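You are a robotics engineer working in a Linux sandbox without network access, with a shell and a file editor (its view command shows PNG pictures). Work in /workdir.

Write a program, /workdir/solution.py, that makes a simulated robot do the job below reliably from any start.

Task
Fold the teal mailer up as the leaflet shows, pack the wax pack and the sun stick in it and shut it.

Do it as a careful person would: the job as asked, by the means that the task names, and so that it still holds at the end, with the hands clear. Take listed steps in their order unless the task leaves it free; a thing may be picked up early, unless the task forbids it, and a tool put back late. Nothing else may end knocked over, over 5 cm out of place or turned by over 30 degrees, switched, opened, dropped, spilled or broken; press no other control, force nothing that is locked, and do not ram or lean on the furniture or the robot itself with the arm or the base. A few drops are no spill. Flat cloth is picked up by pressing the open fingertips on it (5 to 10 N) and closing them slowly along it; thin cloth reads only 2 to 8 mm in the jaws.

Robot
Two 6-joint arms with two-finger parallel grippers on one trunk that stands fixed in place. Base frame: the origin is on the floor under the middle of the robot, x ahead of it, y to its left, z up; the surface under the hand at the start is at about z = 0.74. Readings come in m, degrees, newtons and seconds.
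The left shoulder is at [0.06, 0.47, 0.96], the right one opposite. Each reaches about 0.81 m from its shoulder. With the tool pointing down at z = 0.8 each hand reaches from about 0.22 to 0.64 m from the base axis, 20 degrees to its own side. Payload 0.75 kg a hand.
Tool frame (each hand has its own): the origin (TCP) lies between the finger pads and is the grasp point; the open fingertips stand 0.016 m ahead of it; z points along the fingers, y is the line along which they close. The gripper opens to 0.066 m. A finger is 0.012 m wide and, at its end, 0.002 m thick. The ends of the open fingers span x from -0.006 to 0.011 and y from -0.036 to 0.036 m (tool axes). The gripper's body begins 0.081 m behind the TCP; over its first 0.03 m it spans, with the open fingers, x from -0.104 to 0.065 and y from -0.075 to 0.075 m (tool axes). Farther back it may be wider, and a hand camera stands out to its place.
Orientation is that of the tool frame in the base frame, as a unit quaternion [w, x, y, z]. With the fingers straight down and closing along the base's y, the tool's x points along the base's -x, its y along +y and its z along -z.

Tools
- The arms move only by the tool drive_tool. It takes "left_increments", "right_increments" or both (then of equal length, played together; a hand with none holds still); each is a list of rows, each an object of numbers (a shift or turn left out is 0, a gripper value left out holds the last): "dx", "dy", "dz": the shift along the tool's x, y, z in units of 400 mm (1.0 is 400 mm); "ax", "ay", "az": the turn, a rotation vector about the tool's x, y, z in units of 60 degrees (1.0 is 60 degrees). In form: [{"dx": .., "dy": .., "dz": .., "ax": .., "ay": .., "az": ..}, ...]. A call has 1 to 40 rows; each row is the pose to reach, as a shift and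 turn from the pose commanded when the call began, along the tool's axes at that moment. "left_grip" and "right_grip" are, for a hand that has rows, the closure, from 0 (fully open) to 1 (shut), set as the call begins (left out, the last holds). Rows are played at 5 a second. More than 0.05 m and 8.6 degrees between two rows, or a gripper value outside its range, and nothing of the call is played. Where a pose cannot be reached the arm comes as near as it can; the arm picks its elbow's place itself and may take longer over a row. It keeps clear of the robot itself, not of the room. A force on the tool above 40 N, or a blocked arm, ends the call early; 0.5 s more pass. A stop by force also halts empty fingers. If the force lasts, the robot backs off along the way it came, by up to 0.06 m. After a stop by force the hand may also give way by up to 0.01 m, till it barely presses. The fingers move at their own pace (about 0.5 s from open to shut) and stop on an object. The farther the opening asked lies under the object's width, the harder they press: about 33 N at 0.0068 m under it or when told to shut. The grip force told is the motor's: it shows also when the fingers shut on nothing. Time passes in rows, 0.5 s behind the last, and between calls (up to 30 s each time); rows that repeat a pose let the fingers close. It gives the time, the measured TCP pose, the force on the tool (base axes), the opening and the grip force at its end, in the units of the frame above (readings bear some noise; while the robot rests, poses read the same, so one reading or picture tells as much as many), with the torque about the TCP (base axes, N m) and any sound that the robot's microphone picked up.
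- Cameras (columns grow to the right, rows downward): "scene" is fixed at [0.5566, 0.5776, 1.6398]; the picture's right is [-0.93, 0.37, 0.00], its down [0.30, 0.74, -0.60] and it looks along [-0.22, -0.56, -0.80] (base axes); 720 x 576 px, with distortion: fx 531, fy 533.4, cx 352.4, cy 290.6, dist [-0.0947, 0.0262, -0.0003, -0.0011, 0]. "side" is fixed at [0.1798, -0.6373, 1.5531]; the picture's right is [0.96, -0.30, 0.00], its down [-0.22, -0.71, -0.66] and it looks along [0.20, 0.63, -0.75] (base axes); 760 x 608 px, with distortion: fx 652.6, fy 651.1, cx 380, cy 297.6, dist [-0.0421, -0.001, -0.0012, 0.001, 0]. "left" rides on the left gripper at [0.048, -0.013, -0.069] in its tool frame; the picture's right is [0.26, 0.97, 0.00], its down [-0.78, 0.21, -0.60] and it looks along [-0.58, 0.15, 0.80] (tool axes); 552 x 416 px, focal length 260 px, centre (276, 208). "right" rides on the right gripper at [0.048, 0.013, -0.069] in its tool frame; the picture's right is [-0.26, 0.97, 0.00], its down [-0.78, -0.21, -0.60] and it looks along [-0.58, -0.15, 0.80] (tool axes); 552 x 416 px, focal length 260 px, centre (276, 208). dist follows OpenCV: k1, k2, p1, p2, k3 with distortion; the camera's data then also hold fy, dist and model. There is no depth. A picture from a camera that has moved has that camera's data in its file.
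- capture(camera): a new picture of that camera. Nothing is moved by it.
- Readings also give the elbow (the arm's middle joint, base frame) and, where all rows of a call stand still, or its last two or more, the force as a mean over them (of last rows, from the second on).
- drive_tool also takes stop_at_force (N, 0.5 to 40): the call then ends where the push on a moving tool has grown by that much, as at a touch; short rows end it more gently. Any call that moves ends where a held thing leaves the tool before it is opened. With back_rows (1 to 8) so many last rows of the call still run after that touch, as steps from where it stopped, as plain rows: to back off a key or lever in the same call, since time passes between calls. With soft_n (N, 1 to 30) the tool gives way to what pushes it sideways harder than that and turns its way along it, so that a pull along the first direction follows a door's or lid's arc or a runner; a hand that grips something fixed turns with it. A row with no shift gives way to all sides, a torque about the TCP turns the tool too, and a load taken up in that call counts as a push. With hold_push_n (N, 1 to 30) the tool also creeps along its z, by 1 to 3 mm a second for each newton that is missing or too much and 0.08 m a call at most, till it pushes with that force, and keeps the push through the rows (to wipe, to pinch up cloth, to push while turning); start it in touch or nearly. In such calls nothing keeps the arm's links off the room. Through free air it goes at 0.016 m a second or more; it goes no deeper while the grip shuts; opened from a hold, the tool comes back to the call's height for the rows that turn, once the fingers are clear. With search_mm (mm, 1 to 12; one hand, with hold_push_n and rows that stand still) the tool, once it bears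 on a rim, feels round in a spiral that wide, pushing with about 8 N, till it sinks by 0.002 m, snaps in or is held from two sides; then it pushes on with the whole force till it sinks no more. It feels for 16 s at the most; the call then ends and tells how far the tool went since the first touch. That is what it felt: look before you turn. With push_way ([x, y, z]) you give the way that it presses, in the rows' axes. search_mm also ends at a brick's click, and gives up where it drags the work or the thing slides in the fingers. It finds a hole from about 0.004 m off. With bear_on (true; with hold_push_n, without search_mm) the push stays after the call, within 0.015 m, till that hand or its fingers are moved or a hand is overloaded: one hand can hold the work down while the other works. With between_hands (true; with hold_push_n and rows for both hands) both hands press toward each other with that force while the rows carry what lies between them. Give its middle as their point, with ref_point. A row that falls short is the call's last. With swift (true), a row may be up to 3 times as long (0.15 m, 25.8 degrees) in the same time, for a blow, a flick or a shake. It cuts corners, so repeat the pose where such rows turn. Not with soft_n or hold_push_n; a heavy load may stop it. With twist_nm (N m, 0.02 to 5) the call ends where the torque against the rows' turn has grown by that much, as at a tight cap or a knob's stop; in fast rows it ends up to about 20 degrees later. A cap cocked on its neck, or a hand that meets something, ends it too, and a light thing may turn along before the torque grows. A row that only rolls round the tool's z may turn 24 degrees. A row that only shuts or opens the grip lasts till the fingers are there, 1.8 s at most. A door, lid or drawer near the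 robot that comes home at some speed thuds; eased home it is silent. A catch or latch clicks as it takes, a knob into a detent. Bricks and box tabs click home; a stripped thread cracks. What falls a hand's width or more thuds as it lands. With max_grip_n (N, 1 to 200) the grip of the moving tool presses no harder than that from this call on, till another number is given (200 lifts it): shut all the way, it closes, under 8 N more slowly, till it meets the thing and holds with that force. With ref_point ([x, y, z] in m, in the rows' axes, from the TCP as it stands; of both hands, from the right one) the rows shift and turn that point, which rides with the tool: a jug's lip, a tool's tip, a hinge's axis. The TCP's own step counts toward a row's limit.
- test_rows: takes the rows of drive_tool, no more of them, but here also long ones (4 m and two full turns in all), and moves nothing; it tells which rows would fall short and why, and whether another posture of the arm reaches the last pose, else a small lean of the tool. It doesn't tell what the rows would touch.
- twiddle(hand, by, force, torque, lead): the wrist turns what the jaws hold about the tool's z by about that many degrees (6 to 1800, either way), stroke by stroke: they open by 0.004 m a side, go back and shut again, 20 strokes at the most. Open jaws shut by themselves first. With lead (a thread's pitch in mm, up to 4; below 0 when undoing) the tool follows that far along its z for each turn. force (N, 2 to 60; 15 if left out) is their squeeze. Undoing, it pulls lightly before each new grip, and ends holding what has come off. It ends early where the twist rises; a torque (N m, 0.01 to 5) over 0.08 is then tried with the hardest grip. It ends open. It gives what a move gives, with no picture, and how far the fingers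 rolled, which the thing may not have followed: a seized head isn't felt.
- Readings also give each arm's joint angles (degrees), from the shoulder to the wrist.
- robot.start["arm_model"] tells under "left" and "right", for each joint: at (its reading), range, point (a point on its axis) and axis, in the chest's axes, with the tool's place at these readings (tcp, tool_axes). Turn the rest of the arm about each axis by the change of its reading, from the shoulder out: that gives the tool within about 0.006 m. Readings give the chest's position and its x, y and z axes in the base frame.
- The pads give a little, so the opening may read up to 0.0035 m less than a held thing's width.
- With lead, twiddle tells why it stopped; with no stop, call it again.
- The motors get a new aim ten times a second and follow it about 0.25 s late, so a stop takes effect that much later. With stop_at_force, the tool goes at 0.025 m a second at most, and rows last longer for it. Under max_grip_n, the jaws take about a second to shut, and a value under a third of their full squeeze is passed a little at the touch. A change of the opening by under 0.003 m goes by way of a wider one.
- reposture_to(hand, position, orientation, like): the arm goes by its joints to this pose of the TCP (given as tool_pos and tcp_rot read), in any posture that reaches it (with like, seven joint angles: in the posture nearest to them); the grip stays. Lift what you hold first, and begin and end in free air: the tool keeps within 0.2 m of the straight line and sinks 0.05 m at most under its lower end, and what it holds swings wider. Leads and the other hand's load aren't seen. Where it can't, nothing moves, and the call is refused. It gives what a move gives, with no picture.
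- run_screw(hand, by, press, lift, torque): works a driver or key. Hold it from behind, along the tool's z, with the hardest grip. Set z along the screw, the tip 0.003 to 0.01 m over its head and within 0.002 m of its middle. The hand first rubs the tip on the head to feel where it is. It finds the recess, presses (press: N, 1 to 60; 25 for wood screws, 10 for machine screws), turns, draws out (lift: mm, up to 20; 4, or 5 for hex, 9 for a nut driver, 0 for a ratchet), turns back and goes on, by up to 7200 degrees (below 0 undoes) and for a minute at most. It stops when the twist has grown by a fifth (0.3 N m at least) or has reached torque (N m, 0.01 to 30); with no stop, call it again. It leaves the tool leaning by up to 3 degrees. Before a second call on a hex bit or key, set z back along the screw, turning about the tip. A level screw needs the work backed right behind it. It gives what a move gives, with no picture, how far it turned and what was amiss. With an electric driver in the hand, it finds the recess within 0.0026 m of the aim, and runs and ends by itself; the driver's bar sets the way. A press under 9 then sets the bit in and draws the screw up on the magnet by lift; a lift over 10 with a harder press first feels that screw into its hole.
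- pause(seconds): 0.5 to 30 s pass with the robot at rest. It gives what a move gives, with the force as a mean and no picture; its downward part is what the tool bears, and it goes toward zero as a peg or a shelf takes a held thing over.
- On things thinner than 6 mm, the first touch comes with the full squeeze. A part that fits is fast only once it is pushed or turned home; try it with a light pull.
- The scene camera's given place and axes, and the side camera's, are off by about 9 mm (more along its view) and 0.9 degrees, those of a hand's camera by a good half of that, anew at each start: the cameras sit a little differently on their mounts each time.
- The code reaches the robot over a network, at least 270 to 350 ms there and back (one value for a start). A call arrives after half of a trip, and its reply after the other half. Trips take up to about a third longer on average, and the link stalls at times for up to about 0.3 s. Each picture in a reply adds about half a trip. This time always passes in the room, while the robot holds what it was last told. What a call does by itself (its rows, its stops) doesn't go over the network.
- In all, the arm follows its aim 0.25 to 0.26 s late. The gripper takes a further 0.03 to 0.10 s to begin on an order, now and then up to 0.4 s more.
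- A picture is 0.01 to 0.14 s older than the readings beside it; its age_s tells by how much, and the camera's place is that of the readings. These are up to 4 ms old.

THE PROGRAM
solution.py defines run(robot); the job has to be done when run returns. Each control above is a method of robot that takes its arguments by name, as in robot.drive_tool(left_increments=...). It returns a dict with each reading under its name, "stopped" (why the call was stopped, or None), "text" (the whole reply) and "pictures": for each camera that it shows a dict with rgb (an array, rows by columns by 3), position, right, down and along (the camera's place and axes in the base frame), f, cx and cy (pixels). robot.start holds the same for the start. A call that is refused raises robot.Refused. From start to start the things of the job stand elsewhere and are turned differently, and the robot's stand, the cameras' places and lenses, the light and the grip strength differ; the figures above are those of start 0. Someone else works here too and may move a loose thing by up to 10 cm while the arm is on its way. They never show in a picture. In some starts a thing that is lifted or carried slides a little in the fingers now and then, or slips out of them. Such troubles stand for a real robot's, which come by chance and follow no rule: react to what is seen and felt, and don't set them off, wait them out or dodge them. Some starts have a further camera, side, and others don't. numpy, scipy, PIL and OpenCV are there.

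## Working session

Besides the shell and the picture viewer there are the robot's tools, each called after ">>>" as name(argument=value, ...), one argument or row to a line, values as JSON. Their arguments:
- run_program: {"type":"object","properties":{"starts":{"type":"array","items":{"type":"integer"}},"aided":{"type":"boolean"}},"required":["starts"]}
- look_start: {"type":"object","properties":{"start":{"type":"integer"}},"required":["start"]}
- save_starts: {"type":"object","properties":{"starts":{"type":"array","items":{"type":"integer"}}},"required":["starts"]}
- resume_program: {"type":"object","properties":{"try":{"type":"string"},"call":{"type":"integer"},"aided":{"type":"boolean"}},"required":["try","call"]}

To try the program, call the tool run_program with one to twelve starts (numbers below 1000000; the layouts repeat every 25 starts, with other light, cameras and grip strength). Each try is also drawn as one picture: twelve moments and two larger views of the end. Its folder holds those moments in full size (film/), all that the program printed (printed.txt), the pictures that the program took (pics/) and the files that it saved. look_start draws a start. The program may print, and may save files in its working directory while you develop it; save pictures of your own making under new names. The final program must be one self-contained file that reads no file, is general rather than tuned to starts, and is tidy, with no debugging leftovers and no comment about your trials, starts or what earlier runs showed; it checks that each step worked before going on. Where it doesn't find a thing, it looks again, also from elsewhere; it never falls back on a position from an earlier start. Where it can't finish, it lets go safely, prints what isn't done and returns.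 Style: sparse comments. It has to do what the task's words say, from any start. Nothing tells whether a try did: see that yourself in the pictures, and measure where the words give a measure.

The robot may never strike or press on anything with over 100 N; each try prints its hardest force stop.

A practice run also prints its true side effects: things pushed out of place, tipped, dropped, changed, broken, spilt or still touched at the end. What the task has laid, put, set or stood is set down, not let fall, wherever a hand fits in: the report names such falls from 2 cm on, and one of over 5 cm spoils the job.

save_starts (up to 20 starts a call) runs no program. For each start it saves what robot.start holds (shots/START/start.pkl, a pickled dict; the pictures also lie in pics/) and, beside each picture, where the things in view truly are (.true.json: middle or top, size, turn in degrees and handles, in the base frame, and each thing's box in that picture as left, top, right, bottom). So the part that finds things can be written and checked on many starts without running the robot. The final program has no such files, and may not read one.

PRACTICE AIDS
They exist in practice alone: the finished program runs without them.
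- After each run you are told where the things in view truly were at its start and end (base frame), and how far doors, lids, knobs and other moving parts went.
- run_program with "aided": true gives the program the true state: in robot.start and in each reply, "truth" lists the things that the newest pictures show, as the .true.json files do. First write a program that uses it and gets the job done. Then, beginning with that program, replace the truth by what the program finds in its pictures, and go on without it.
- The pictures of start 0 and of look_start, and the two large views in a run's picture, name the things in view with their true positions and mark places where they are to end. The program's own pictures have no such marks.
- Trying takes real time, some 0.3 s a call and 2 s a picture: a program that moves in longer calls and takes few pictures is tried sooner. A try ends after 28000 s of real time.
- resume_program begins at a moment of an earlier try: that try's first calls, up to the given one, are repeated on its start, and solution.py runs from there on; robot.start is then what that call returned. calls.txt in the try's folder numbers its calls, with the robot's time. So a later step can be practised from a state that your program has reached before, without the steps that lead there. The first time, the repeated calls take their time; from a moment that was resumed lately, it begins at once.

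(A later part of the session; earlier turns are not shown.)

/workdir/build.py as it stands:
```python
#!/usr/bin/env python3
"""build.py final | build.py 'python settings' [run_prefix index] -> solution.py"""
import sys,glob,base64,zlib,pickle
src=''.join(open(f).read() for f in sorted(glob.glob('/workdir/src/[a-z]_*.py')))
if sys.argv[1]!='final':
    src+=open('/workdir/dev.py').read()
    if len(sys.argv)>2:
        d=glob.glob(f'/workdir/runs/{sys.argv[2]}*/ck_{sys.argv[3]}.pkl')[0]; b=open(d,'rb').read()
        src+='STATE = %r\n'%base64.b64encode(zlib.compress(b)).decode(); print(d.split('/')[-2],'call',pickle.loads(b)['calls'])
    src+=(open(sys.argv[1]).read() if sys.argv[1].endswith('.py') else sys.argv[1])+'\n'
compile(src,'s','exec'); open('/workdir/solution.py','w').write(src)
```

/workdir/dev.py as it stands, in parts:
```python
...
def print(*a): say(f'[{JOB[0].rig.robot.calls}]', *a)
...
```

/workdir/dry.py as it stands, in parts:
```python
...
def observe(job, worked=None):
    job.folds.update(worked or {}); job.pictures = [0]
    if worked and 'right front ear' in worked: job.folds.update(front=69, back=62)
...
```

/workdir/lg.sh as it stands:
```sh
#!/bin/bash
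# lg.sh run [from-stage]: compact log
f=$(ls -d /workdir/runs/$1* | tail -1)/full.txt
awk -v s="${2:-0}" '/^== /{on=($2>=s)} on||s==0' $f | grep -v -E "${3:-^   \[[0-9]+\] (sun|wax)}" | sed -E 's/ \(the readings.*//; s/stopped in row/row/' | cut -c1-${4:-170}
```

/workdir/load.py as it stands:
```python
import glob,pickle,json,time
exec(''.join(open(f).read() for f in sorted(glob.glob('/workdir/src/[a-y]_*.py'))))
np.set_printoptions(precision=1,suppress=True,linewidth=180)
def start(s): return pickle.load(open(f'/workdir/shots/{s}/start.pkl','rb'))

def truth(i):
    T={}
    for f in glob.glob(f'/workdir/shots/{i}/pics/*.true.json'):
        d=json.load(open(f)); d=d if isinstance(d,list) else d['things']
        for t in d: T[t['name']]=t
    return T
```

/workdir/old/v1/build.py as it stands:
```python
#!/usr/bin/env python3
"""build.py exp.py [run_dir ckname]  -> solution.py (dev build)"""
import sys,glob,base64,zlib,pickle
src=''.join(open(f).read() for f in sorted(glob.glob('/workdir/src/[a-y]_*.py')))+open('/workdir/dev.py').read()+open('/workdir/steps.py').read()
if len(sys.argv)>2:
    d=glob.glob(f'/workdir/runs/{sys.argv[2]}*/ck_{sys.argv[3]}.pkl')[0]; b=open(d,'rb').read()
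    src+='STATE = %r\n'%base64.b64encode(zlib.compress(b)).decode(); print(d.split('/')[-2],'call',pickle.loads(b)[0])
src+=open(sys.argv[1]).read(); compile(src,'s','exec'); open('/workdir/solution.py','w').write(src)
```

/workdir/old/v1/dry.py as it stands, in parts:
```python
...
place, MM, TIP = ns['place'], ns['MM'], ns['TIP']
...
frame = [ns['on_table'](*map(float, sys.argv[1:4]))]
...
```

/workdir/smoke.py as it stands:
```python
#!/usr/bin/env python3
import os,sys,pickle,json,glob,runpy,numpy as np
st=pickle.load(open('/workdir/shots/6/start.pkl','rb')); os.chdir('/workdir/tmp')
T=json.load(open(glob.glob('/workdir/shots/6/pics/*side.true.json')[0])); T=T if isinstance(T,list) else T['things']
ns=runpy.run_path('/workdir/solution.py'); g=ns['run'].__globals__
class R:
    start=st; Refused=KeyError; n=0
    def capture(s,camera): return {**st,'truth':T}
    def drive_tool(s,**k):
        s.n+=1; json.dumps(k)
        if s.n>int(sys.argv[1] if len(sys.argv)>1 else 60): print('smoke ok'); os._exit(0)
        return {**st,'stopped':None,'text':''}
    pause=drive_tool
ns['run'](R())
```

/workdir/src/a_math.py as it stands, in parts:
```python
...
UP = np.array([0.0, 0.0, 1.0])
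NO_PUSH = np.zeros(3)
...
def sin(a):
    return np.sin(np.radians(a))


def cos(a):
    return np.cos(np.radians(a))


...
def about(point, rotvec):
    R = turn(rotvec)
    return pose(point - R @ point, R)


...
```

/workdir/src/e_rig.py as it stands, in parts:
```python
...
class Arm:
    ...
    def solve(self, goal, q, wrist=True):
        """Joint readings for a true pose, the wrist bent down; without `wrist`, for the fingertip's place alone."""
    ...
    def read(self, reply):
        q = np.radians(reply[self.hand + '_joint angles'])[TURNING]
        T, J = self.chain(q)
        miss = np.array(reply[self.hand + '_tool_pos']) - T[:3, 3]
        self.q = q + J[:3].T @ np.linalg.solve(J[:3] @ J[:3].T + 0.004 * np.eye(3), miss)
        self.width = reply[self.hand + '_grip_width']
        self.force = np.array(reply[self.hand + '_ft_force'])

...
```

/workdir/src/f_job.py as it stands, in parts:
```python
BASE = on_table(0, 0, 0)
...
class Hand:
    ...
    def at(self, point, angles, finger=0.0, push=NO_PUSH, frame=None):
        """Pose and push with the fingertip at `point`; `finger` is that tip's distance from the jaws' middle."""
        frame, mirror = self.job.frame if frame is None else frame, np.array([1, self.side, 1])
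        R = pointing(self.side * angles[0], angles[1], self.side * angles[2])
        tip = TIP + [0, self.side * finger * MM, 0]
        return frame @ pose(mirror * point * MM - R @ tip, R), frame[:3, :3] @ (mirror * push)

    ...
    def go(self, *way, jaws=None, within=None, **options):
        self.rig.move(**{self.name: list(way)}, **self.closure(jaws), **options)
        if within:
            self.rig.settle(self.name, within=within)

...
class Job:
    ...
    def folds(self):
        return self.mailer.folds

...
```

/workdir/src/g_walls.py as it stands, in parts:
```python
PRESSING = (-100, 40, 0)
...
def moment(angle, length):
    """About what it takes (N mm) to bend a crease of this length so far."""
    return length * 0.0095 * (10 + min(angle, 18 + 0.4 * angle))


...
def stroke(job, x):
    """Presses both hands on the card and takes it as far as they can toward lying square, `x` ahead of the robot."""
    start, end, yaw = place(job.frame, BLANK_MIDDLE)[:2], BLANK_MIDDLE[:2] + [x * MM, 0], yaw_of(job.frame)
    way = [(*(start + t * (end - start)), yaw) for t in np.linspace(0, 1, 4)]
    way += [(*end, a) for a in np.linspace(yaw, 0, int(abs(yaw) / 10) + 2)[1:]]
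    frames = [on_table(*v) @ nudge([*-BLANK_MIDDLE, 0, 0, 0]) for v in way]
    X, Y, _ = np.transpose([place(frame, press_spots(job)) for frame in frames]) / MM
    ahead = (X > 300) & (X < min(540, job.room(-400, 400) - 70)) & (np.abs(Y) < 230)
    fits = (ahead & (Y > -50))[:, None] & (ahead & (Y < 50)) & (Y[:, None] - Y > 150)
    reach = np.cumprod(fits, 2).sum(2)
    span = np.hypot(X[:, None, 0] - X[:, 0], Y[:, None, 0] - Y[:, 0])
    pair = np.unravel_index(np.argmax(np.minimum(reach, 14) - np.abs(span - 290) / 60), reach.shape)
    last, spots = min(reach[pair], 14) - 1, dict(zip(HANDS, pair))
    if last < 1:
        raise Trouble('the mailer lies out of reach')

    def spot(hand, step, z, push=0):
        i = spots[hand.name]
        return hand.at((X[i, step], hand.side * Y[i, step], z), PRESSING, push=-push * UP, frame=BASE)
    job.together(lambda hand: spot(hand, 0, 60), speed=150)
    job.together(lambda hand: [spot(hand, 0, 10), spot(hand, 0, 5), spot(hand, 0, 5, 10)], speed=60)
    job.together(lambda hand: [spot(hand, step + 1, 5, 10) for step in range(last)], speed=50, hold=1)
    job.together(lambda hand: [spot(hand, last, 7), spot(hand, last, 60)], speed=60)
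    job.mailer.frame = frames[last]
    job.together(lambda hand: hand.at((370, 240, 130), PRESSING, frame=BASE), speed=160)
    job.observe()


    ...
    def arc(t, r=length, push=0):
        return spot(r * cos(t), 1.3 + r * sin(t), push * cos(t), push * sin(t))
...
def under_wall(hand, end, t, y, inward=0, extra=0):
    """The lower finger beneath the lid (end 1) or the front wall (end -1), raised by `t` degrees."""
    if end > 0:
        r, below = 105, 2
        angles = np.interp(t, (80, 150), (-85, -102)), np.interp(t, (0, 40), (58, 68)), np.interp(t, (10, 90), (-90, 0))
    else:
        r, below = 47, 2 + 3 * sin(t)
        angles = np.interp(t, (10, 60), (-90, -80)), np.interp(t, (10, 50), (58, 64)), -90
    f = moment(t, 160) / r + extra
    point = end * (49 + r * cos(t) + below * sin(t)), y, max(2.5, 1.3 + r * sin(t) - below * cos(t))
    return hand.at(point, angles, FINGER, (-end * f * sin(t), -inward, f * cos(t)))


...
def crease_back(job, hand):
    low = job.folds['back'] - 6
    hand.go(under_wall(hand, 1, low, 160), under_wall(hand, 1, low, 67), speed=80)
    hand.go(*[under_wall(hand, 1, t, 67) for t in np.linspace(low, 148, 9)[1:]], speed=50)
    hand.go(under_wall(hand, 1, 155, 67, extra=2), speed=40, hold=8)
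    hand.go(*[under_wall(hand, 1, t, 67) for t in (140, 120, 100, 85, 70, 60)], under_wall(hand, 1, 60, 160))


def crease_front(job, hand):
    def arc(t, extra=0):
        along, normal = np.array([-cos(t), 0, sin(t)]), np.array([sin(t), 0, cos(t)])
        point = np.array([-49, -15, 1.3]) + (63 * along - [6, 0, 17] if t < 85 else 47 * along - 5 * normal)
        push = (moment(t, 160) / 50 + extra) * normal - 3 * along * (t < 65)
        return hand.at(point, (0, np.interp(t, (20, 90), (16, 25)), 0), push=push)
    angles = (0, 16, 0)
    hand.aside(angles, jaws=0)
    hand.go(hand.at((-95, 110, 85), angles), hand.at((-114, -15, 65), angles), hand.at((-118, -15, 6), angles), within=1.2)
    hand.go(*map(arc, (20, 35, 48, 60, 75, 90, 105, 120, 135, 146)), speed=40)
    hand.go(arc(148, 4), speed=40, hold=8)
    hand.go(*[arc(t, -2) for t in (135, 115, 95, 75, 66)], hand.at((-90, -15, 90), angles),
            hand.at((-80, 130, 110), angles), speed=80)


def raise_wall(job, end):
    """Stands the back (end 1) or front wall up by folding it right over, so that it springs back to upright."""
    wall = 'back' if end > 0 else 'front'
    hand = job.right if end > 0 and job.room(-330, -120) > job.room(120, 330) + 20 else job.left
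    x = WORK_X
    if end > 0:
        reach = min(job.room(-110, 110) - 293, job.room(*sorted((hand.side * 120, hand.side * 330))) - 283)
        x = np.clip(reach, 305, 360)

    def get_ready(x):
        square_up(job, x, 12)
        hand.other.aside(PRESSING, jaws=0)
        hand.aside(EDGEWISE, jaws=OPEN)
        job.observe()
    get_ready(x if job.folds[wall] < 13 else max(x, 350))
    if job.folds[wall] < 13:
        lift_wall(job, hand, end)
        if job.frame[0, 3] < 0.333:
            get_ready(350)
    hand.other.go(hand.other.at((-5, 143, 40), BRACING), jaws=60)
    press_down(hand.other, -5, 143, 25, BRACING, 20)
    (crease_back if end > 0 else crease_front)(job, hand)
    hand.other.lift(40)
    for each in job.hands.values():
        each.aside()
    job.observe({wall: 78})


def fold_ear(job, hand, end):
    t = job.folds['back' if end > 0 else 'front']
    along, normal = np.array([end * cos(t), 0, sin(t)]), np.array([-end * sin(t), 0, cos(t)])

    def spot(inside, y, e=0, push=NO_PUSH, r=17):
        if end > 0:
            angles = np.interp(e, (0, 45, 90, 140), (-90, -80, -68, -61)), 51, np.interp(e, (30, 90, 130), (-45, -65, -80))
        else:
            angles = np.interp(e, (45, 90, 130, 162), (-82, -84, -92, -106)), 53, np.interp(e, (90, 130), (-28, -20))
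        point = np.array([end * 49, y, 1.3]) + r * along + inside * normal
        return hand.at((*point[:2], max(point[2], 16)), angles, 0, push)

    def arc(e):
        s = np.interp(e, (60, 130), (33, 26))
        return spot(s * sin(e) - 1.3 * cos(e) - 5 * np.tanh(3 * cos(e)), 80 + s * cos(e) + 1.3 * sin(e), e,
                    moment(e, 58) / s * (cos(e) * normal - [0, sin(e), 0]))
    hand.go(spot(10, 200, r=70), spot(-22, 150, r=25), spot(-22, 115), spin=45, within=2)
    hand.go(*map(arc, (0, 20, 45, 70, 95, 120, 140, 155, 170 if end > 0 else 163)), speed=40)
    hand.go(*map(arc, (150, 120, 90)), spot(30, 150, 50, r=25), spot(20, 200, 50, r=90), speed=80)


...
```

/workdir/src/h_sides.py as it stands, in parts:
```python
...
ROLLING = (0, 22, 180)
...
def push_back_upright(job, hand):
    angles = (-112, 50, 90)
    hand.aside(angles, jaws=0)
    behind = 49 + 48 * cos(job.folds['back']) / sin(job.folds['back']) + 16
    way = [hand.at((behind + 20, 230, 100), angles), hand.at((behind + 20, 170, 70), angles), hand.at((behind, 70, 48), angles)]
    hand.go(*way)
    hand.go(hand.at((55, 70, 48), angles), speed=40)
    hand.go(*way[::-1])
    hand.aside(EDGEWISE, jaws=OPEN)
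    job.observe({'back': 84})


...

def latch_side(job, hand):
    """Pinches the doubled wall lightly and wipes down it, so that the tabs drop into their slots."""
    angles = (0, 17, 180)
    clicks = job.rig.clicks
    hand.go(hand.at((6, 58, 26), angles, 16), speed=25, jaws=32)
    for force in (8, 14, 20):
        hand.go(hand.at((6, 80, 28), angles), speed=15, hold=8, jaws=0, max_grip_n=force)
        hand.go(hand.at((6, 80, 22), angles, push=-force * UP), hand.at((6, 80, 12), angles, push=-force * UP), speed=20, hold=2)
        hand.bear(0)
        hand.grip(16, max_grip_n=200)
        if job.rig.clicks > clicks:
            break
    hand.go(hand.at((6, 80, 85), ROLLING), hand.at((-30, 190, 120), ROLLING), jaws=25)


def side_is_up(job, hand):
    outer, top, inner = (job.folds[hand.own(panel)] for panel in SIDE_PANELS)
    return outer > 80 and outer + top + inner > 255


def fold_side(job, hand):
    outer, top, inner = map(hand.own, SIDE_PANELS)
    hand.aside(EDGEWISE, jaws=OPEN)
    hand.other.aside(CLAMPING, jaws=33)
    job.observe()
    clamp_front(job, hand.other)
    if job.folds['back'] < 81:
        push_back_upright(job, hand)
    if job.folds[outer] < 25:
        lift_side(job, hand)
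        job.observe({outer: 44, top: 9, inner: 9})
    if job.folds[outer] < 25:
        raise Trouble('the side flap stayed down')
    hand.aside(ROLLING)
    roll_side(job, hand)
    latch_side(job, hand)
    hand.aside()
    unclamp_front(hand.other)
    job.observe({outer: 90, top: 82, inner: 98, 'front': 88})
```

```bash
cd /workdir; ./lg.sh 048 7 | cut -c1-150
```

```text
== 7 folding the right side (call 528, 0 s)
[537] fold_side:1351 F=67 B=59 Lid=16 lfe=83 lbe=81 lw=14 rfe=80 rbe=83 | 410 3 -1  || err -0.4 1.1 0.2 
[547] clamp_front:1277 F=89 B=64 | 390 3 -1  || err 0.4 1.0 -0.0 
[558] push_back_upright:1296 B=79 Lid=13 | 391 3 0  || err 0.2 1.3 -0.5 
[571] fold_side:1357 ro=42 rt=8 ri=8 rfe=84 | 391 4 0  || err -0.2 1.8 -0.2 F+25
   ck roll_sider 572
   ck latch_sider 574
     [575] latch_side:1331 r tip [ 5.2 72.7 24.6] miss [-0.8 -1.3 -1.4] f [-6.  7.  3.] w 32.3 ri=96 ro=89 rfe=89 rt=60 rbe=89 | 391 4 0/0
     [577] latch_side:1333 r tip [ 5.  81.  23.3] miss [-1.   1.  -4.7] f [ 4. -7. -0.] w 8.1 ri=119 | 391 4 0/0
     [579] latch_side:1334 r tip [ 5.3 81.2 22.9] miss [-0.7  1.2  0.9] f [-4.  3. 16.] w 9.1  | 391 4 0/0
     [581] latch_side:1334 r tip [ 6.6 81.3 13.1] miss [0.6 1.3 1.1] f [-4.  3. 15.] w 9.0  | 391 4 0/0
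     [583] latch_side:1335 r tip [ 6.5 80.9 12.4] miss [0.5 0.9 0.4] f [-2.  0.  0.] w 8.7  | 391 4 0/0
     [586] latch_side:1333 r tip [ 4.8 83.1 14.9] miss [ -1.2   3.1 -13.1] f [  3.  -7. -12.] w 8.5  | 390 1 -1/1
     [588] latch_side:1334 r tip [ 5.2 83.5 13.7] miss [-0.8  3.5 -8.3] f [-1.  1. 12.] w 8.5  | 390 1 -2/0
     [590] latch_side:1334 r tip [ 5.5 83.5 13.5] miss [-0.5  3.5  1.5] f [-9.  9. 25.] w 8.6  | 390 1 -1/0
     [592] latch_side:1335 r tip [ 6.7 82.6 13.3] miss [0.7 2.6 1.3] f [-6.  7. -1.] w 8.5  | 391 2 -1/0
     [595] latch_side:1333 r tip [ 6.8 84.  16.1] miss [  0.8   4.  -11.9] f [  4.  -5. -12.] w 8.3  | 389 1 -2/1
     [597] latch_side:1334 r tip [ 6.7 84.6 15.1] miss [ 0.7  4.6 -6.9] f [ 1. -3. 19.] w 8.3  | 389 1 -2/0
     [599] latch_side:1334 r tip [ 7.  84.5 14.6] miss [1.  4.5 2.6] f [-6.  7. 31.] w 8.3  | 389 1 -2/0
     [601] latch_side:1335 r tip [ 9.2 83.  14.8] miss [3.2 3.  2.8] f [-3.  5. -1.] w 8.3  | 390 2 -1/0
     [604] latch_side:1339 r tip [ 6.5 81.7 80.5] miss [ 0.5  1.7 -4.5] f [ 5. -8. -3.] w 25.2 ri=72 rt=35 rfe=86 rbe=83 ro=55 | 390 2 -1/0
     [606] latch_side:1339 r tip [-27.8 191.1 119.8] miss [ 2.2  1.1 -0.2] f [ 4. -6. -2.] w 25.2  | 390 2 -1/0
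[616] fold_side:1365 F=79 ro=50 rfe=80 | 391 2 0  || err 0.5 1.8 -0.4 rt-21 ri+18
[616] Not done: folding the right side; folding the left side; packing the sun stick; packing the wax pack; folding the wings and the tuck; shutting t
calls 616 clock 1116.2 F=79 B=79 Lid=13 Tk=1 lo=3 lt=-2 li=-1 lfe=83 lbe=81 lw=14 ro=50 rt=35 ri=72 rfe=80 rbe=83 rw=2
```

```bash
cd /workdir; grep -l -i "click" runs/*/printed.txt runs/*/full.txt runs/*/calls.txt 2>/dev/null; for f in $(grep -l -i "click" runs/*/full.txt runs/*/printed.txt| head -4); do echo $f; grep -i -B9 -A4 click $f | cut -c1-190 | head -40; done
```

```text
runs/038_start6/printed.txt
runs/039_start6/printed.txt
runs/038_start6/printed.txt
   tip [ 3.3 52.5 13.8] miss [-1.7 -1.5  1.8] f [-5.  9.  5.]
[324] deep: F=88 B=84 Lid=6 lfe=87 lbe=92 rfe=89 rbe=90 ro=89 rt=94 ri=63 | (array([393.,   1., 741.]), -4.0, 0) 
   tip [ 5.5 78.8 14.4] miss [ 0.5 -1.2  1.4] f [ 2. -7.  1.]
[326] shut: F=88 B=84 Lid=6 lfe=87 lbe=92 rfe=90 rbe=90 ro=90 rt=70 ri=110 | (array([394.,   2., 741.]), -3.0, 0) 
0.0081
   tip [ 5.3 78.6 14.1] miss [ 0.3 -1.4  1.1] f [ 3. -6. 14.]
[328] down: F=88 B=84 Lid=6 lfe=87 lbe=92 rfe=90 rbe=90 ro=90 rt=70 ri=110 | (array([394.,   2., 741.]), -3.0, 0) 
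0.0081
   SOUND heard: click ['heard']
   tip [ 5.6 79.1 13.5] miss [ 0.6 -0.9  0.5] f [-5. 11. 13.]
[330] rock in: F=88 B=84 Lid=6 lfe=87 lbe=92 rfe=90 rbe=90 ro=90 rt=80 ri=100 | (array([394.,   2., 741.]), -3.0, 0) 
0.0098
[333] open: F=88 B=84 Lid=6 lfe=87 lbe=92 rfe=89 rbe=89 ro=90 rt=79 ri=100 | (array([394.,   2., 741.]), -3.0, 0) 
runs/039_start6/printed.txt
[383] (90, 88, 35, 24): F=89 B=84 lfe=91 lbe=91 lo=90 lt=92 li=31 lw=11 rbe=89 ro=90 rt=79 ri=100 | (array([396.,  -4., 741.]), -5.0, 0) 
   tip [-1.6 52.4 34.4] miss [ 0.4 -2.6  0.4] f [ 1. -0.  4.]
[385] down: F=89 B=84 lfe=89 lbe=89 lo=90 lt=93 li=52 lw=11 rbe=89 ro=90 rt=79 ri=100 | (array([396.,  -4., 741.]), -5.0, 0) 
checkpoint lb call 385
   tip [ 4.7 52.3 12.6] miss [-1.3 -1.7  0.6] f [-7.  8.  4.]
[387] deep: F=89 B=84 lfe=89 lbe=89 lo=90 lt=94 li=64 lw=11 rbe=89 ro=90 rt=79 ri=100 | (array([396.,  -4., 741.]), -5.0, 0) 
   tip [ 7.6 78.  12.6] miss [ 1.6 -2.  -1.4] f [  7. -10.  -4.]
[389] shut: F=89 B=84 lfe=90 lbe=90 lo=90 lt=70 li=111 lw=11 rbe=89 ro=90 rt=79 ri=100 | (array([399.,  -6., 741.]), -5.0, 0) 
0.0085
   SOUND heard: click ['heard']
   tip [ 5.8 81.  11.9] miss [-0.2  1.  -2.1] f [-7. 10. 12.]
[391] rock in: F=89 B=84 lfe=90 lbe=90 lo=90 lt=81 li=99 lw=11 rbe=89 ro=90 rt=79 ri=100 | (array([398.,  -5., 741.]), -4.0, 0) 
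0.0119
[393] open: F=89 B=84 lfe=89 lbe=90 lo=90 lt=81 li=98 lw=11 rbe=89 ro=90 rt=79 ri=100 | (array([398.,  -5., 741.]), -4.0, 0) 
```

```bash
cd /workdir; python3 - <<'E'
p='src/h_sides.py'; s=open(p).read()
a=s.index('def latch_side'); b=s.index('def side_is_up')
s=s[:a]+'''def latch_side(job, hand):
    """Pinches the doubled wall at its foot and rocks it, so that the tabs drop into their slots."""
    angles = (0, 17, 180)

    def rocked(angle, push=0):
        T, push = hand.at((6, 80, 14), angles, push=-push * UP)
        return about(place(T, TIP), job.frame[:3, 0] * np.radians(hand.side * angle)) @ T, push
    clicks = job.rig.clicks
    hand.go(hand.at((6, 54, 12), angles, 16), speed=25, jaws=32)
    hand.go(rocked(0), speed=15, hold=3, jaws=0)
    for angle in (10, -6, 13):
        hand.go(rocked(angle, 10), hold=2)
        if job.rig.clicks > clicks:
            break
    hand.go(rocked(0), jaws=25)
    hand.go(hand.at((6, 80, 85), ROLLING), hand.at((-30, 190, 120), ROLLING))


'''+s[b:]
s=s.replace("if job.folds['back'] < 81:","if job.folds['back'] < 85:").replace("job.observe({'back': 84})","job.observe({'back': 88})")
open(p,'w').write(s)
p='src/g_walls.py'; s=open(p).read()
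s=s.replace("""        angles = np.interp(t, (80, 150), (-85, -102)), np.interp(t, (0, 40), (58, 68)), np.interp(t, (10, 90), (-90, 0))
""","""        tilt = np.interp(t, (0, 40, 135, 170), (58, 68, 68, 45))
        angles = np.interp(t, (80, 150), (-85, -102)), tilt, np.interp(t, (10, 90), (-90, 0))
""")
s=s.replace("""np.linspace(low, 148, 9)[1:]], speed=50)
    hand.go(under_wall(hand, 1, 155, 67, extra=2), speed=40, hold=8)
    hand.go(*[under_wall(hand, 1, t, 67) for t in (140, 120, 100, 85, 70, 60)], under_wall(hand, 1, 60, 160))
""","""np.linspace(low, 168, 11)[1:]], speed=50)
    hand.go(under_wall(hand, 1, 175, 67, extra=4), speed=40, hold=5)
    hand.go(*[under_wall(hand, 1, t, 67) for t in (160, 140, 120, 100, 85, 70, 55, 45)], under_wall(hand, 1, 45, 160))
""")
s=s.replace("(0, np.interp(t, (20, 90), (16, 25)), 0)","(0, np.interp(t, (20, 90, 170), (18, 25, 40)), 0)")
s=s.replace("angles = (0, 16, 0)","angles = (0, 18, 0)")
s=s.replace("""120, 135, 146)), speed=40)
    hand.go(arc(148, 4), speed=40, hold=8)
    hand.go(*[arc(t, -2) for t in (135, 115, 95, 75, 66)]""","""120, 135, 150, 165)), speed=40)
    hand.go(arc(173, 4), speed=40, hold=5)
    hand.go(*[arc(t, -2) for t in (155, 135, 115, 95, 75, 66)]""")
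s=s.replace("job.observe({wall: 78})","job.observe({wall: 88})")
s=s.replace("""    t = job.folds['back' if end > 0 else 'front']
    along, normal = np.array([end * cos(t), 0, sin(t)]), np.array([-end * sin(t), 0, cos(t)])

    def spot(inside, y, e=0, push=NO_PUSH, r=17):
""","""    wall = job.folds['back' if end > 0 else 'front']

    def spot(inside, y, e=0, force=0, r=17):
        t = np.interp(e, (90, 160), (wall, min(wall, 80) - 10))
        along, normal = np.array([end * cos(t), 0, sin(t)]), np.array([-end * sin(t), 0, cos(t)])
""")
s=s.replace("angles, 0, push)\n\n    def arc(e):","angles, 0, force * (cos(e) * normal - [0, sin(e), 0]))\n\n    def arc(e):")
s=s.replace(""", e,
                    moment(e, 58) / s * (cos(e) * normal - [0, sin(e), 0]))""",", e, moment(e, 58) / s)")
open(p,'w').write(s)
E
./dry.py 3 5 6 17 22 | tail; ./dry.py 6 -c | tail -50; python3 -u smoke.py 2>&1 | tail -3; ./build.py 'WATCH=["crease_back","crease_front","fold_ear","latch_side"]; STOP=9; ck_before("latch_side","roll_side","crease_back","crease_front"); CAMS=["scene","side"]'
```

```text
3 xb=0.360 294 2483; 5 xb=0.335 287 2415; 6 xb=0.360 287 2386; 17 xb=0.339 301 2502; 22 xb=0.360 294 2466; 
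stroke:1083 limit 2 1 [3]
fold_ear:1226 hands 17 rail/rail [3, 5, 6, 17, 22]
latch_side:1339 hands 17 finger/rail [3, 5, 6, 17, 22]
crease_back:1161 platform 8 rail [5, 17]
crease_back:1162 platform 0 rail [5, 17]
stroke:1084 limit 2 1 [22]
stroke:1085 limit 3 1 [22]
grip_lid:1513 finger-lid 1  [6]
grip_lid:1513 finger-tuck 1  [6]
grip_lid:1514 finger-lid 1  [6]
grip_lid:1514 finger-tuck 1  [6]
fold_wing:1527 finger-left wing 1  [6]
fold_wing:1527 rail-left wing 2  [6]
fold_wing:1528 finger-lid 1  [6]
fold_wing:1528 finger-left wing 0  [6]
fold_wing:1528 rail-left wing 1  [6]
fold_wing:1529 finger-lid 1  [6]
fold_wing:1529 finger-left wing 1  [6]
fold_wing:1529 rail-left wing 2  [6]
fold_tuck:1545 finger-lid 1  [6]
fold_tuck:1545 finger-tuck 1  [6]
fold_tuck:1547 finger-tuck 2  [6]
fold_tuck:1548 finger-tuck 3  [6]
fold_tuck:1548 finger-right wing 3  [6]
fold_wing:1526 finger-right wing 4  [6]
fold_wing:1527 finger-right wing 5  [6]
fold_wing:1527 rail-right wing 3  [6]
fold_wing:1528 finger-right wing 1  [6]
fold_wing:1528 rail-right wing 2  [6]
fold_wing:1529 finger-right wing 2  [6]
fold_wing:1529 rail-right wing 2  [6]
release_wing:1533 finger-lid 1  [6]
release_wing:1533 finger-right wing 0  [6]
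release_wing:1533 rail-right wing 1  [6]
release_wing:1533 finger-left wing 1  [6]
release_wing:1533 rail-left wing 1  [6]
hold_wall:1578 finger-right top 6  [6]
hold_wall:1578 finger-right outer 5  [6]
shut_lid:1605 finger-tuck 1  [6]
shut_lid:1605 finger-lid 2  [6]
shut_lid:1607 finger-lid 2  [6]
shut_lid:1607 finger-tuck 1  [6]
shut_lid:1607 rail-tuck 1  [6]
shut_lid:1607 finger-left wing 5  [6]
shut_lid:1611 finger-left wing 2  [6]
shut_lid:1611 finger-tuck 5  [6]
shut_lid:1611 rail-tuck 1  [6]
shut_lid:1611 rail-lid 2  [6]
shut_lid:1611 rail-left wing 0  [6]
shut_lid:1611 body-tuck 2  [6]
shut_lid:1611 stalk-tuck 5  [6]
shut_lid:1614 finger-left wing 3  [6]
shut_lid:1614 rail-tuck 1  [6]
shut_lid:1614 rail-lid 4  [6]
shut_lid:1614 rail-left wing 4  [6]
shut_lid:1614 body-tuck 2  [6]
shut_lid:1614 finger-tuck 1  [6]
[550] folding the right side: the right hand cannot reach [-0.5  0.1  0.8]
[562] Not done: folding the right side; folding the left side; packing the sun stick; packing the wax pack; folding the wings and the tuck; shutting the lid
calls 562 clock 0.0 F=25 B=-2 Lid=17 Tk=-8 lo=2 lt=-1 li=17 lfe=17 lbe=24 lw=98 ro=50 rt=-23 ri=-28 rfe=21 rbe=40 rw=9
```

```bash
cd /workdir; python3 - <<'E'
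p='src/g_walls.py'; s=open(p).read()
s=s.replace("r, below = 105, 2","r, below = np.interp(t, (120, 170), (105, 72)), 2")
open(p,'w').write(s)
E
cat > tmp/t2.py <<'E'
exec(open('/workdir/load.py').read())
class R: start=start(3); Refused=Exception
job=Job(R()); h=job.left; print(np.degrees(h.arm.range).round())
for y in (-50,0,50,100,170,230,270):
    row=[]
    for x in (260,300,350,400,450,500,540):
        try:
            m=min(np.degrees(np.minimum(q-h.arm.range[:,0],h.arm.range[:,1]-q)).min() for q in [h.arm.solve(h.at((x,y,z),PRESSING,frame=BASE)[0],h.arm.aimed) for z in (2,60)]); row.append(f'{m:4.0f}')
        except Trouble: row.append('   -')
    print(y,*row)
E
python3 tmp/t2.py; ./dry.py 5 17
```

```text
[[-175.  175.]
 [-104.   70.]
 [   2.  178.]
 [-175.  175.]
 [-105.  126.]
 [-175.  175.]]
-50   27   24   20   14    6    -    -
0   31   29   25   20   14    5    -
50   36   33   29   25   19   11    3
100   33   36   33   28   23   16    9
170   21   29   36   32   27   20   14
230   14   22   32   34   29   23   17
270   10   19   28   35   30   24   18
5 xb=0.335 287 2414; 17 xb=0.339 301 2501; 
fold_ear:1226 hands 17 rail/rail [5, 17]
latch_side:1339 hands 17 finger/rail [5, 17]
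```

```bash
cd /workdir; python3 - <<'E'
p='src/g_walls.py'; s=open(p).read()
s=s.replace("""    fits = (ahead & (Y > -50))[:, None] & (ahead & (Y < 50)) & (Y[:, None] - Y > 150)
""","""    left, right = (ahead & (side * Y > -60) & (np.hypot(X - 60, side * Y - 470) < 610) for side in (1, -1))
    fits = left[:, None] & right & (Y[:, None] - Y > 150)
""")
open(p,'w').write(s)
E
./dry.py | tail -8;  ./build.py 'WATCH=["crease_back","crease_front","fold_ear","latch_side"]; STOP=9; ck_before("latch_side","roll_side","crease_back","crease_front"); CAMS=["scene","side"]'
```

```text
0 xb=0.347 287 2394; 1 xb=0.343 294 2444; 2 xb=0.355 287 2372; 3 xb=0.360 301 2518; 4 xb=0.360 294 2465; 5 xb=0.335 287 2405; 6 xb=0.360 287 2385; 7 xb=0.347 287 2386; 8 xb=0.360 294 2443; 9 xb=0.360 287 2379; 10 xb=0.360 294 2424; 11 xb=0.355 287 2376; 12 xb=0.360 294 2473; 13 xb=0.360 287 2383; 14 xb=0.360 287 2405; 15 xb=0.360 287 2404; 16 xb=0.360 287 2389; 17 xb=0.339 301 2495; 18 xb=0.350 298 2439; 19 xb=0.360 294 2477; 20 xb=0.347 287 2379; 21 xb=0.360 287 2389; 22 xb=0.360 294 2466; 23 xb=0.360 294 2447; 24 xb=0.360 287 2415; 
fold_ear:1227 hands 17 rail/rail x25 worst 0
latch_side:1340 hands 17 finger/rail x25 worst 0
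pick:1435 platform 8 rail [7]
pick:1436 platform 7 rail [7]
```

>>> run_program(
  starts=[3,6],
  aided=true,
)

```text
start 3: the program crashed; ended at 436 s after 208 calls; force stops 1, the hardest at 43 N; side effects: none; picture: runs/049_start3/film.png
truly, at the start (base frame, m): teal mailer middle [0.505, -0.101, 0.741], turned 95.0 degrees; wax pack middle [0.518, 0.278, 0.75], turned 167.0 degrees; teal mailer inside top [0.501, -0.102, 0.743], turned 95.0 degrees; sun stick middle [0.471, -0.398, 0.749], turned 143.0 degrees; teal mailer left back ear middle [0.436, -0.209, 0.741], turned to 0.0 degrees (shut 90.0, open 0.0); teal mailer left lid wing middle [0.356, -0.21, 0.741], turned to 0.0 degrees (shut 90.0, open 0.0); teal mailer left wall top middle [0.519, -0.25, 0.741], turned to -0.0 degrees (shut 90.0, open 0.0); teal mailer left inner wall middle [0.522, -0.284, 0.741], turned to -0.0 degrees (shut 90.0, open 0.0); teal mailer left outer wall middle [0.516, -0.216, 0.741], turned to -0.0 degrees (shut 90.0, open 0.0); teal mailer back wall middle [0.425, -0.109, 0.741], turned to -0.0 degrees (shut 90.0, open 0.0); teal mailer lid middle [0.346, -0.116, 0.741], turned to -0.0 degrees (shut 90.0, open 0.0); teal mailer left front ear middle [0.593, -0.195, 0.741], turned to -0.0 degrees (shut 90.0, open 0.0); teal mailer tuck flap middle [0.272, -0.123, 0.741], turned to -0.0 degrees (shut 90.0, open 0.0); teal mailer right lid wing middle [0.338, -0.021, 0.741], turned to 0.0 degrees (shut 90.0, open 0.0); teal mailer front wall middle [0.585, -0.094, 0.741], turned to 0.0 degrees (shut 90.0, open 0.0); teal mailer right back ear middle [0.417, -0.008, 0.741], turned to 0.0 degrees (shut 90.0, open 0.0)
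truly, at the end (base frame, m): teal mailer middle [0.392, 0.002, 0.741], turned -86.0 degrees; wax pack middle [0.435, 0.437, 0.75], turned -130.0 degrees; teal mailer inside top [0.396, 0.002, 0.743], turned -86.0 degrees; sun stick middle [0.439, -0.439, 0.749], turned 131.0 degrees; teal mailer left inner wall middle [0.377, 0.185, 0.742], turned to -0.0 degrees (shut 90.0, open 0.0); teal mailer right inner wall middle [0.406, -0.181, 0.742], turned to 0.0 degrees (shut 90.0, open 0.0); teal mailer left wall top middle [0.38, 0.151, 0.742], turned to 1.1 degrees (shut 90.0, open 0.0); teal mailer right wall top middle [0.403, -0.148, 0.742], turned to 0.3 degrees (shut 90.0, open 0.0); teal mailer right lid wing middle [0.487, -0.086, 0.844], turned to -0.9 degrees (shut 90.0, open 0.0); teal mailer left lid wing middle [0.467, 0.102, 0.846], turned to 12.8 degrees (shut 90.0, open 0.0); teal mailer right outer wall middle [0.401, -0.113, 0.742], turned to 0.0 degrees (shut 90.0, open 0.0); teal mailer left outer wall middle [0.383, 0.116, 0.742], turned to 0.0 degrees (shut 90.0, open 0.0); teal mailer right front ear middle [0.321, -0.105, 0.742], turned to 1.1 degrees (shut 90.0, open 0.0); teal mailer left back ear middle [0.447, 0.107, 0.768], turned to -10.0 degrees (shut 90.0, open 0.0); teal mailer right back ear middle [0.463, -0.094, 0.768], turned to -10.6 degrees (shut 90.0, open 0.0); teal mailer left front ear middle [0.305, 0.097, 0.742], turned to 0.2 degrees (shut 90.0, open 0.0)
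truly, parts that move: teal mailer left back ear turns from 90 (shut) to 0 (open) degrees: 0 at the start, -25.8 to 0.6 on the way, -10 at the end; teal mailer left lid wing turns from 90 (shut) to 0 (open) degrees: 0 at the start, 0 to 32.2 on the way, 12.8 at the end; teal mailer left wall top turns from 90 (shut) to 0 (open) degrees: -0 at the start, -0 to 1.1 on the way, 1.1 at the end; teal mailer left inner wall turns from 90 (shut) to 0 (open) degrees: -0 at the start, -0 to -0 on the way, -0 at the end; teal mailer left outer wall turns from 90 (shut) to 0 (open) degrees: -0 at the start, -0.1 to 0.2 on the way, 0 at the end; teal mailer back wall turns from 90 (shut) to 0 (open) degrees: -0 at the start, -0.1 to 147 on the way, 69.4 at the end; teal mailer lid turns from 90 (shut) to 0 (open) degrees: -0 at the start, -0.2 to 7.3 on the way, -0 at the end; teal mailer left front ear turns from 90 (shut) to 0 (open) degrees: -0 at the start, -0 to 0.2 on the way, 0.2 at the end
[62] making room for the wax pack: the wax pack is no longer there
   [181] STOP crease_back:1163 stopped in row 3 (left hand): the force on the tool passed its limit at 43 N (the readings are from after the stop); the commanded pose is now the mea
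[181] raising the back wall: a move was stopped: stopped in row 3 (left hand): the force on the tool passed its limit at 43 N (the readings are from after the stop); the commanded pose is now the measured one
Traceback (most recent call last):
  File "solution.py", line 1750, in run
    try: work(job)
         ~~~~^^^^^
  File "solution.py", line 1640, in work
    if not job.attempt(*stage):
           ~~~~~~~~~~~^^^^^^^^
  File "solution.py", line 1744, in spy_attempt
    return _attempt(job, what, *a, **k)
  File "solution.py", line 966, in attempt
    step()
    ~~~~^^
  File "solution.py", line 1196, in raise_wall
    get_ready(x if job.folds[wall] < 13 else max(x, 350))
    ~~~~~~~~~^^^^^^^^^^^^^^^^^^^^^^^^^^^^^^^^^^^^^^^^^^^^
  File "solution.py", line 1192, in get_ready
    square_up(job, x, 12)
    ~~~~~~~~~^^^^^^^^^^^^
  File "solution.py", line 1101, in square_up
    stroke(job, x)
    ~~~~~~^^^^^^^^
  File "solution.py", line 1075, in stroke
    pair = np.unravel_index(np.argmax(np.minimum(reach, 14) - np.abs(span - 290) / 60), reach.shape)
                            ~~~~~~~~~^^^^^^^^^^^^^^^^^^^^^^^^^^^^^^^^^^^^^^^^^^^^^^^^^
ValueError: attempt to get argmax of an empty sequence

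start 6: the program ran to its end; ended at 353 s after 196 calls; force stops 1, the hardest at 43 N; side effects: none; picture: runs/049_start6/film.png
truly, at the start (base frame, m): teal mailer middle [0.37, 0.003, 0.741], turned -113.0 degrees; wax pack middle [0.418, 0.376, 0.75], turned -17.0 degrees; teal mailer inside top [0.373, 0.001, 0.743], turned -113.0 degrees; sun stick middle [0.482, -0.311, 0.749], turned -20.0 degrees; teal mailer right outer wall middle [0.325, -0.103, 0.741], turned to -0.0 degrees (shut 90.0, open 0.0); teal mailer right wall top middle [0.312, -0.135, 0.741], turned to -0.0 degrees (shut 90.0, open 0.0); teal mailer right back ear middle [0.403, -0.121, 0.741], turned to 0.0 degrees (shut 90.0, open 0.0); teal mailer right inner wall middle [0.298, -0.167, 0.741], turned to -0.0 degrees (shut 90.0, open 0.0); teal mailer right front ear middle [0.258, -0.06, 0.741], turned to -0.0 degrees (shut 90.0, open 0.0); teal mailer back wall middle [0.444, -0.029, 0.741], turned to -0.0 degrees (shut 90.0, open 0.0); teal mailer right lid wing middle [0.479, -0.147, 0.741], turned to 0.0 degrees (shut 90.0, open 0.0); teal mailer front wall middle [0.296, 0.034, 0.741], turned to 0.0 degrees (shut 90.0, open 0.0); teal mailer left front ear middle [0.336, 0.127, 0.741], turned to -0.0 degrees (shut 90.0, open 0.0); teal mailer lid middle [0.517, -0.059, 0.741], turned to -0.0 degrees (shut 90.0, open 0.0); teal mailer left outer wall middle [0.414, 0.109, 0.741], turned to -0.0 degrees (shut 90.0, open 0.0); teal mailer left wall top middle [0.428, 0.141, 0.741], turned to -0.0 degrees (shut 90.0, open 0.0)
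truly, at the end (base frame, m): teal mailer middle [0.369, 0.009, 0.742], turned -93.0 degrees; wax pack middle [0.438, 0.434, 0.75], turned -130.0 degrees; teal mailer inside top [0.373, 0.009, 0.743], turned -93.0 degrees; sun stick middle [0.444, -0.434, 0.749], turned -49.0 degrees; teal mailer left inner wall middle [0.38, 0.192, 0.742], turned to 0.1 degrees (shut 90.0, open 0.0); teal mailer right lid wing middle [0.425, -0.089, 0.851], turned to 0.2 degrees (shut 90.0, open 0.0); teal mailer left wall top middle [0.378, 0.159, 0.742], turned to -0.1 degrees (shut 90.0, open 0.0); teal mailer left lid wing middle [0.431, 0.1, 0.851], turned to 12.4 degrees (shut 90.0, open 0.0); teal mailer right inner wall middle [0.359, -0.175, 0.742], turned to -0.0 degrees (shut 90.0, open 0.0); teal mailer right wall top middle [0.361, -0.141, 0.742], turned to 0.7 degrees (shut 90.0, open 0.0); teal mailer left outer wall middle [0.376, 0.124, 0.742], turned to 0.0 degrees (shut 90.0, open 0.0); teal mailer left back ear middle [0.431, 0.106, 0.771], turned to -10.6 degrees (shut 90.0, open 0.0); teal mailer right back ear middle [0.42, -0.095, 0.771], turned to -10.6 degrees (shut 90.0, open 0.0); teal mailer left front ear middle [0.296, 0.115, 0.742], turned to 0.1 degrees (shut 90.0, open 0.0); teal mailer right outer wall middle [0.363, -0.106, 0.742], turned to -0.0 degrees (shut 90.0, open 0.0); teal mailer right front ear middle [0.285, -0.088, 0.742], turned to 1.2 degrees (shut 90.0, open 0.0)
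truly, parts that move: teal mailer right outer wall turns from 90 (shut) to 0 (open) degrees: -0 at the start, -0.1 to 0.1 on the way, -0 at the end; teal mailer right wall top turns from 90 (shut) to 0 (open) degrees: -0 at the start, -0 to 2.1 on the way, 0.7 at the end; teal mailer right back ear turns from 90 (shut) to 0 (open) degrees: 0 at the start, -25.6 to 0.3 on the way, -10.6 at the end; teal mailer right inner wall turns from 90 (shut) to 0 (open) degrees: -0 at the start, -0 to -0 on the way, -0 at the end; teal mailer right front ear turns from 90 (shut) to 0 (open) degrees: -0 at the start, -0 to 1.2 on the way, 1.2 at the end; teal mailer back wall turns from 90 (shut) to 0 (open) degrees: -0 at the start, -0.1 to 83.3 on the way, 83.1 at the end; teal mailer right lid wing turns from 90 (shut) to 0 (open) degrees: 0 at the start, 0 to 0.2 on the way, 0.2 at the end; teal mailer front wall turns from 90 (shut) to 0 (open) degrees: 0 at the start, 0 to 0.1 on the way, 0.1 at the end
   [147] STOP crease_back:1163 stopped in row 3 (left hand): the force on the tool passed its limit at 43 N (the readings are from after the stop); the commanded pose is now the mea
[147] raising the back wall: a move was stopped: stopped in row 3 (left hand): the force on the tool passed its limit at 43 N (the readings are from after the stop); the commanded pose is now the measured one
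[163] raising the back wall: the mailer lies out of reach
[175] raising the back wall: the mailer lies out of reach
[187] raising the back wall: the mailer lies out of reach
[196] Not done: raising the back wall; raising the front wall; folding the left ears; folding the right ears; folding the right side; folding the left side; packing the sun stick; packing the wax pack; folding the wings and the tuck; shutting the lid
calls 196 clock 350.7 F=152 B=23 Lid=44 Tk=43 lo=0 lt=-14 li=-1 lfe=1 lbe=-11 lw=13 ro=113 rt=107 ri=105 rfe=62 rbe=-11 rw=91
```

```bash
cd /workdir; ./lg.sh 049_start3 3 | sed -E 's/ miss \[[^]]*\]//' | cut -c1-150
```

```text
== 3 raising the back wall (call 101, 210 s)
[114] stroke:1089  | 460 32 -139  || err -0.9 -0.6 -0.4 
[125] stroke:1089  | 411 69 -65  || err -0.3 1.2 -0.4 
[136] stroke:1089  | 362 21 -7  || err 0.5 1.8 0.2 
[143] get_ready:1195  | 362 21 -7  || err 0.1 1.8 0.2 
[158] lift_wall:1142 lw=11 | 364 22 -7  || err -0.3 1.5 0.2 
[171] lift_wall:1154 B=31 | 364 23 -7  || err 0.2 0.9 0.1 
   ck crease_backl 174
     [175] crease_back:1161 l tip [133.8  49.   72.5] f [-9.  4.  4.] w 66.0 lw=14 | 364 23 -7/0
     [178] crease_back:1162 l tip [-39.   74.3  43.9] f [-10.  18.  25.] w 66.0 rbe=-18 lbe=-18 Lid=5 B=145 | 364 23 -7/0
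   [181] STOP crease_back:1163 row 3 (left hand): the force on the tool passed its limit at 43 N
[181] raising the back wall: a move was stopped: row 3 (left hand): the force on the tool passed its limit at 43 N
[193] attempt:970 F=-22 B=-9 Lid=61 Tk=52 lbe=-10 rbe=-10 | 337 30 4  || err -70.3 10.5 -24.3 lw+37 li+14 lt+10 rw-17 lo-10 rbe+19 ro+6 lfe-17
[206] stroke:1089 F=27 Lid=53 Tk=39 | 392 2 4  || err -56.8 18.8 -20.2 li+15 lw+29 lo-10 rt+131 lbe+10 lfe+122
```

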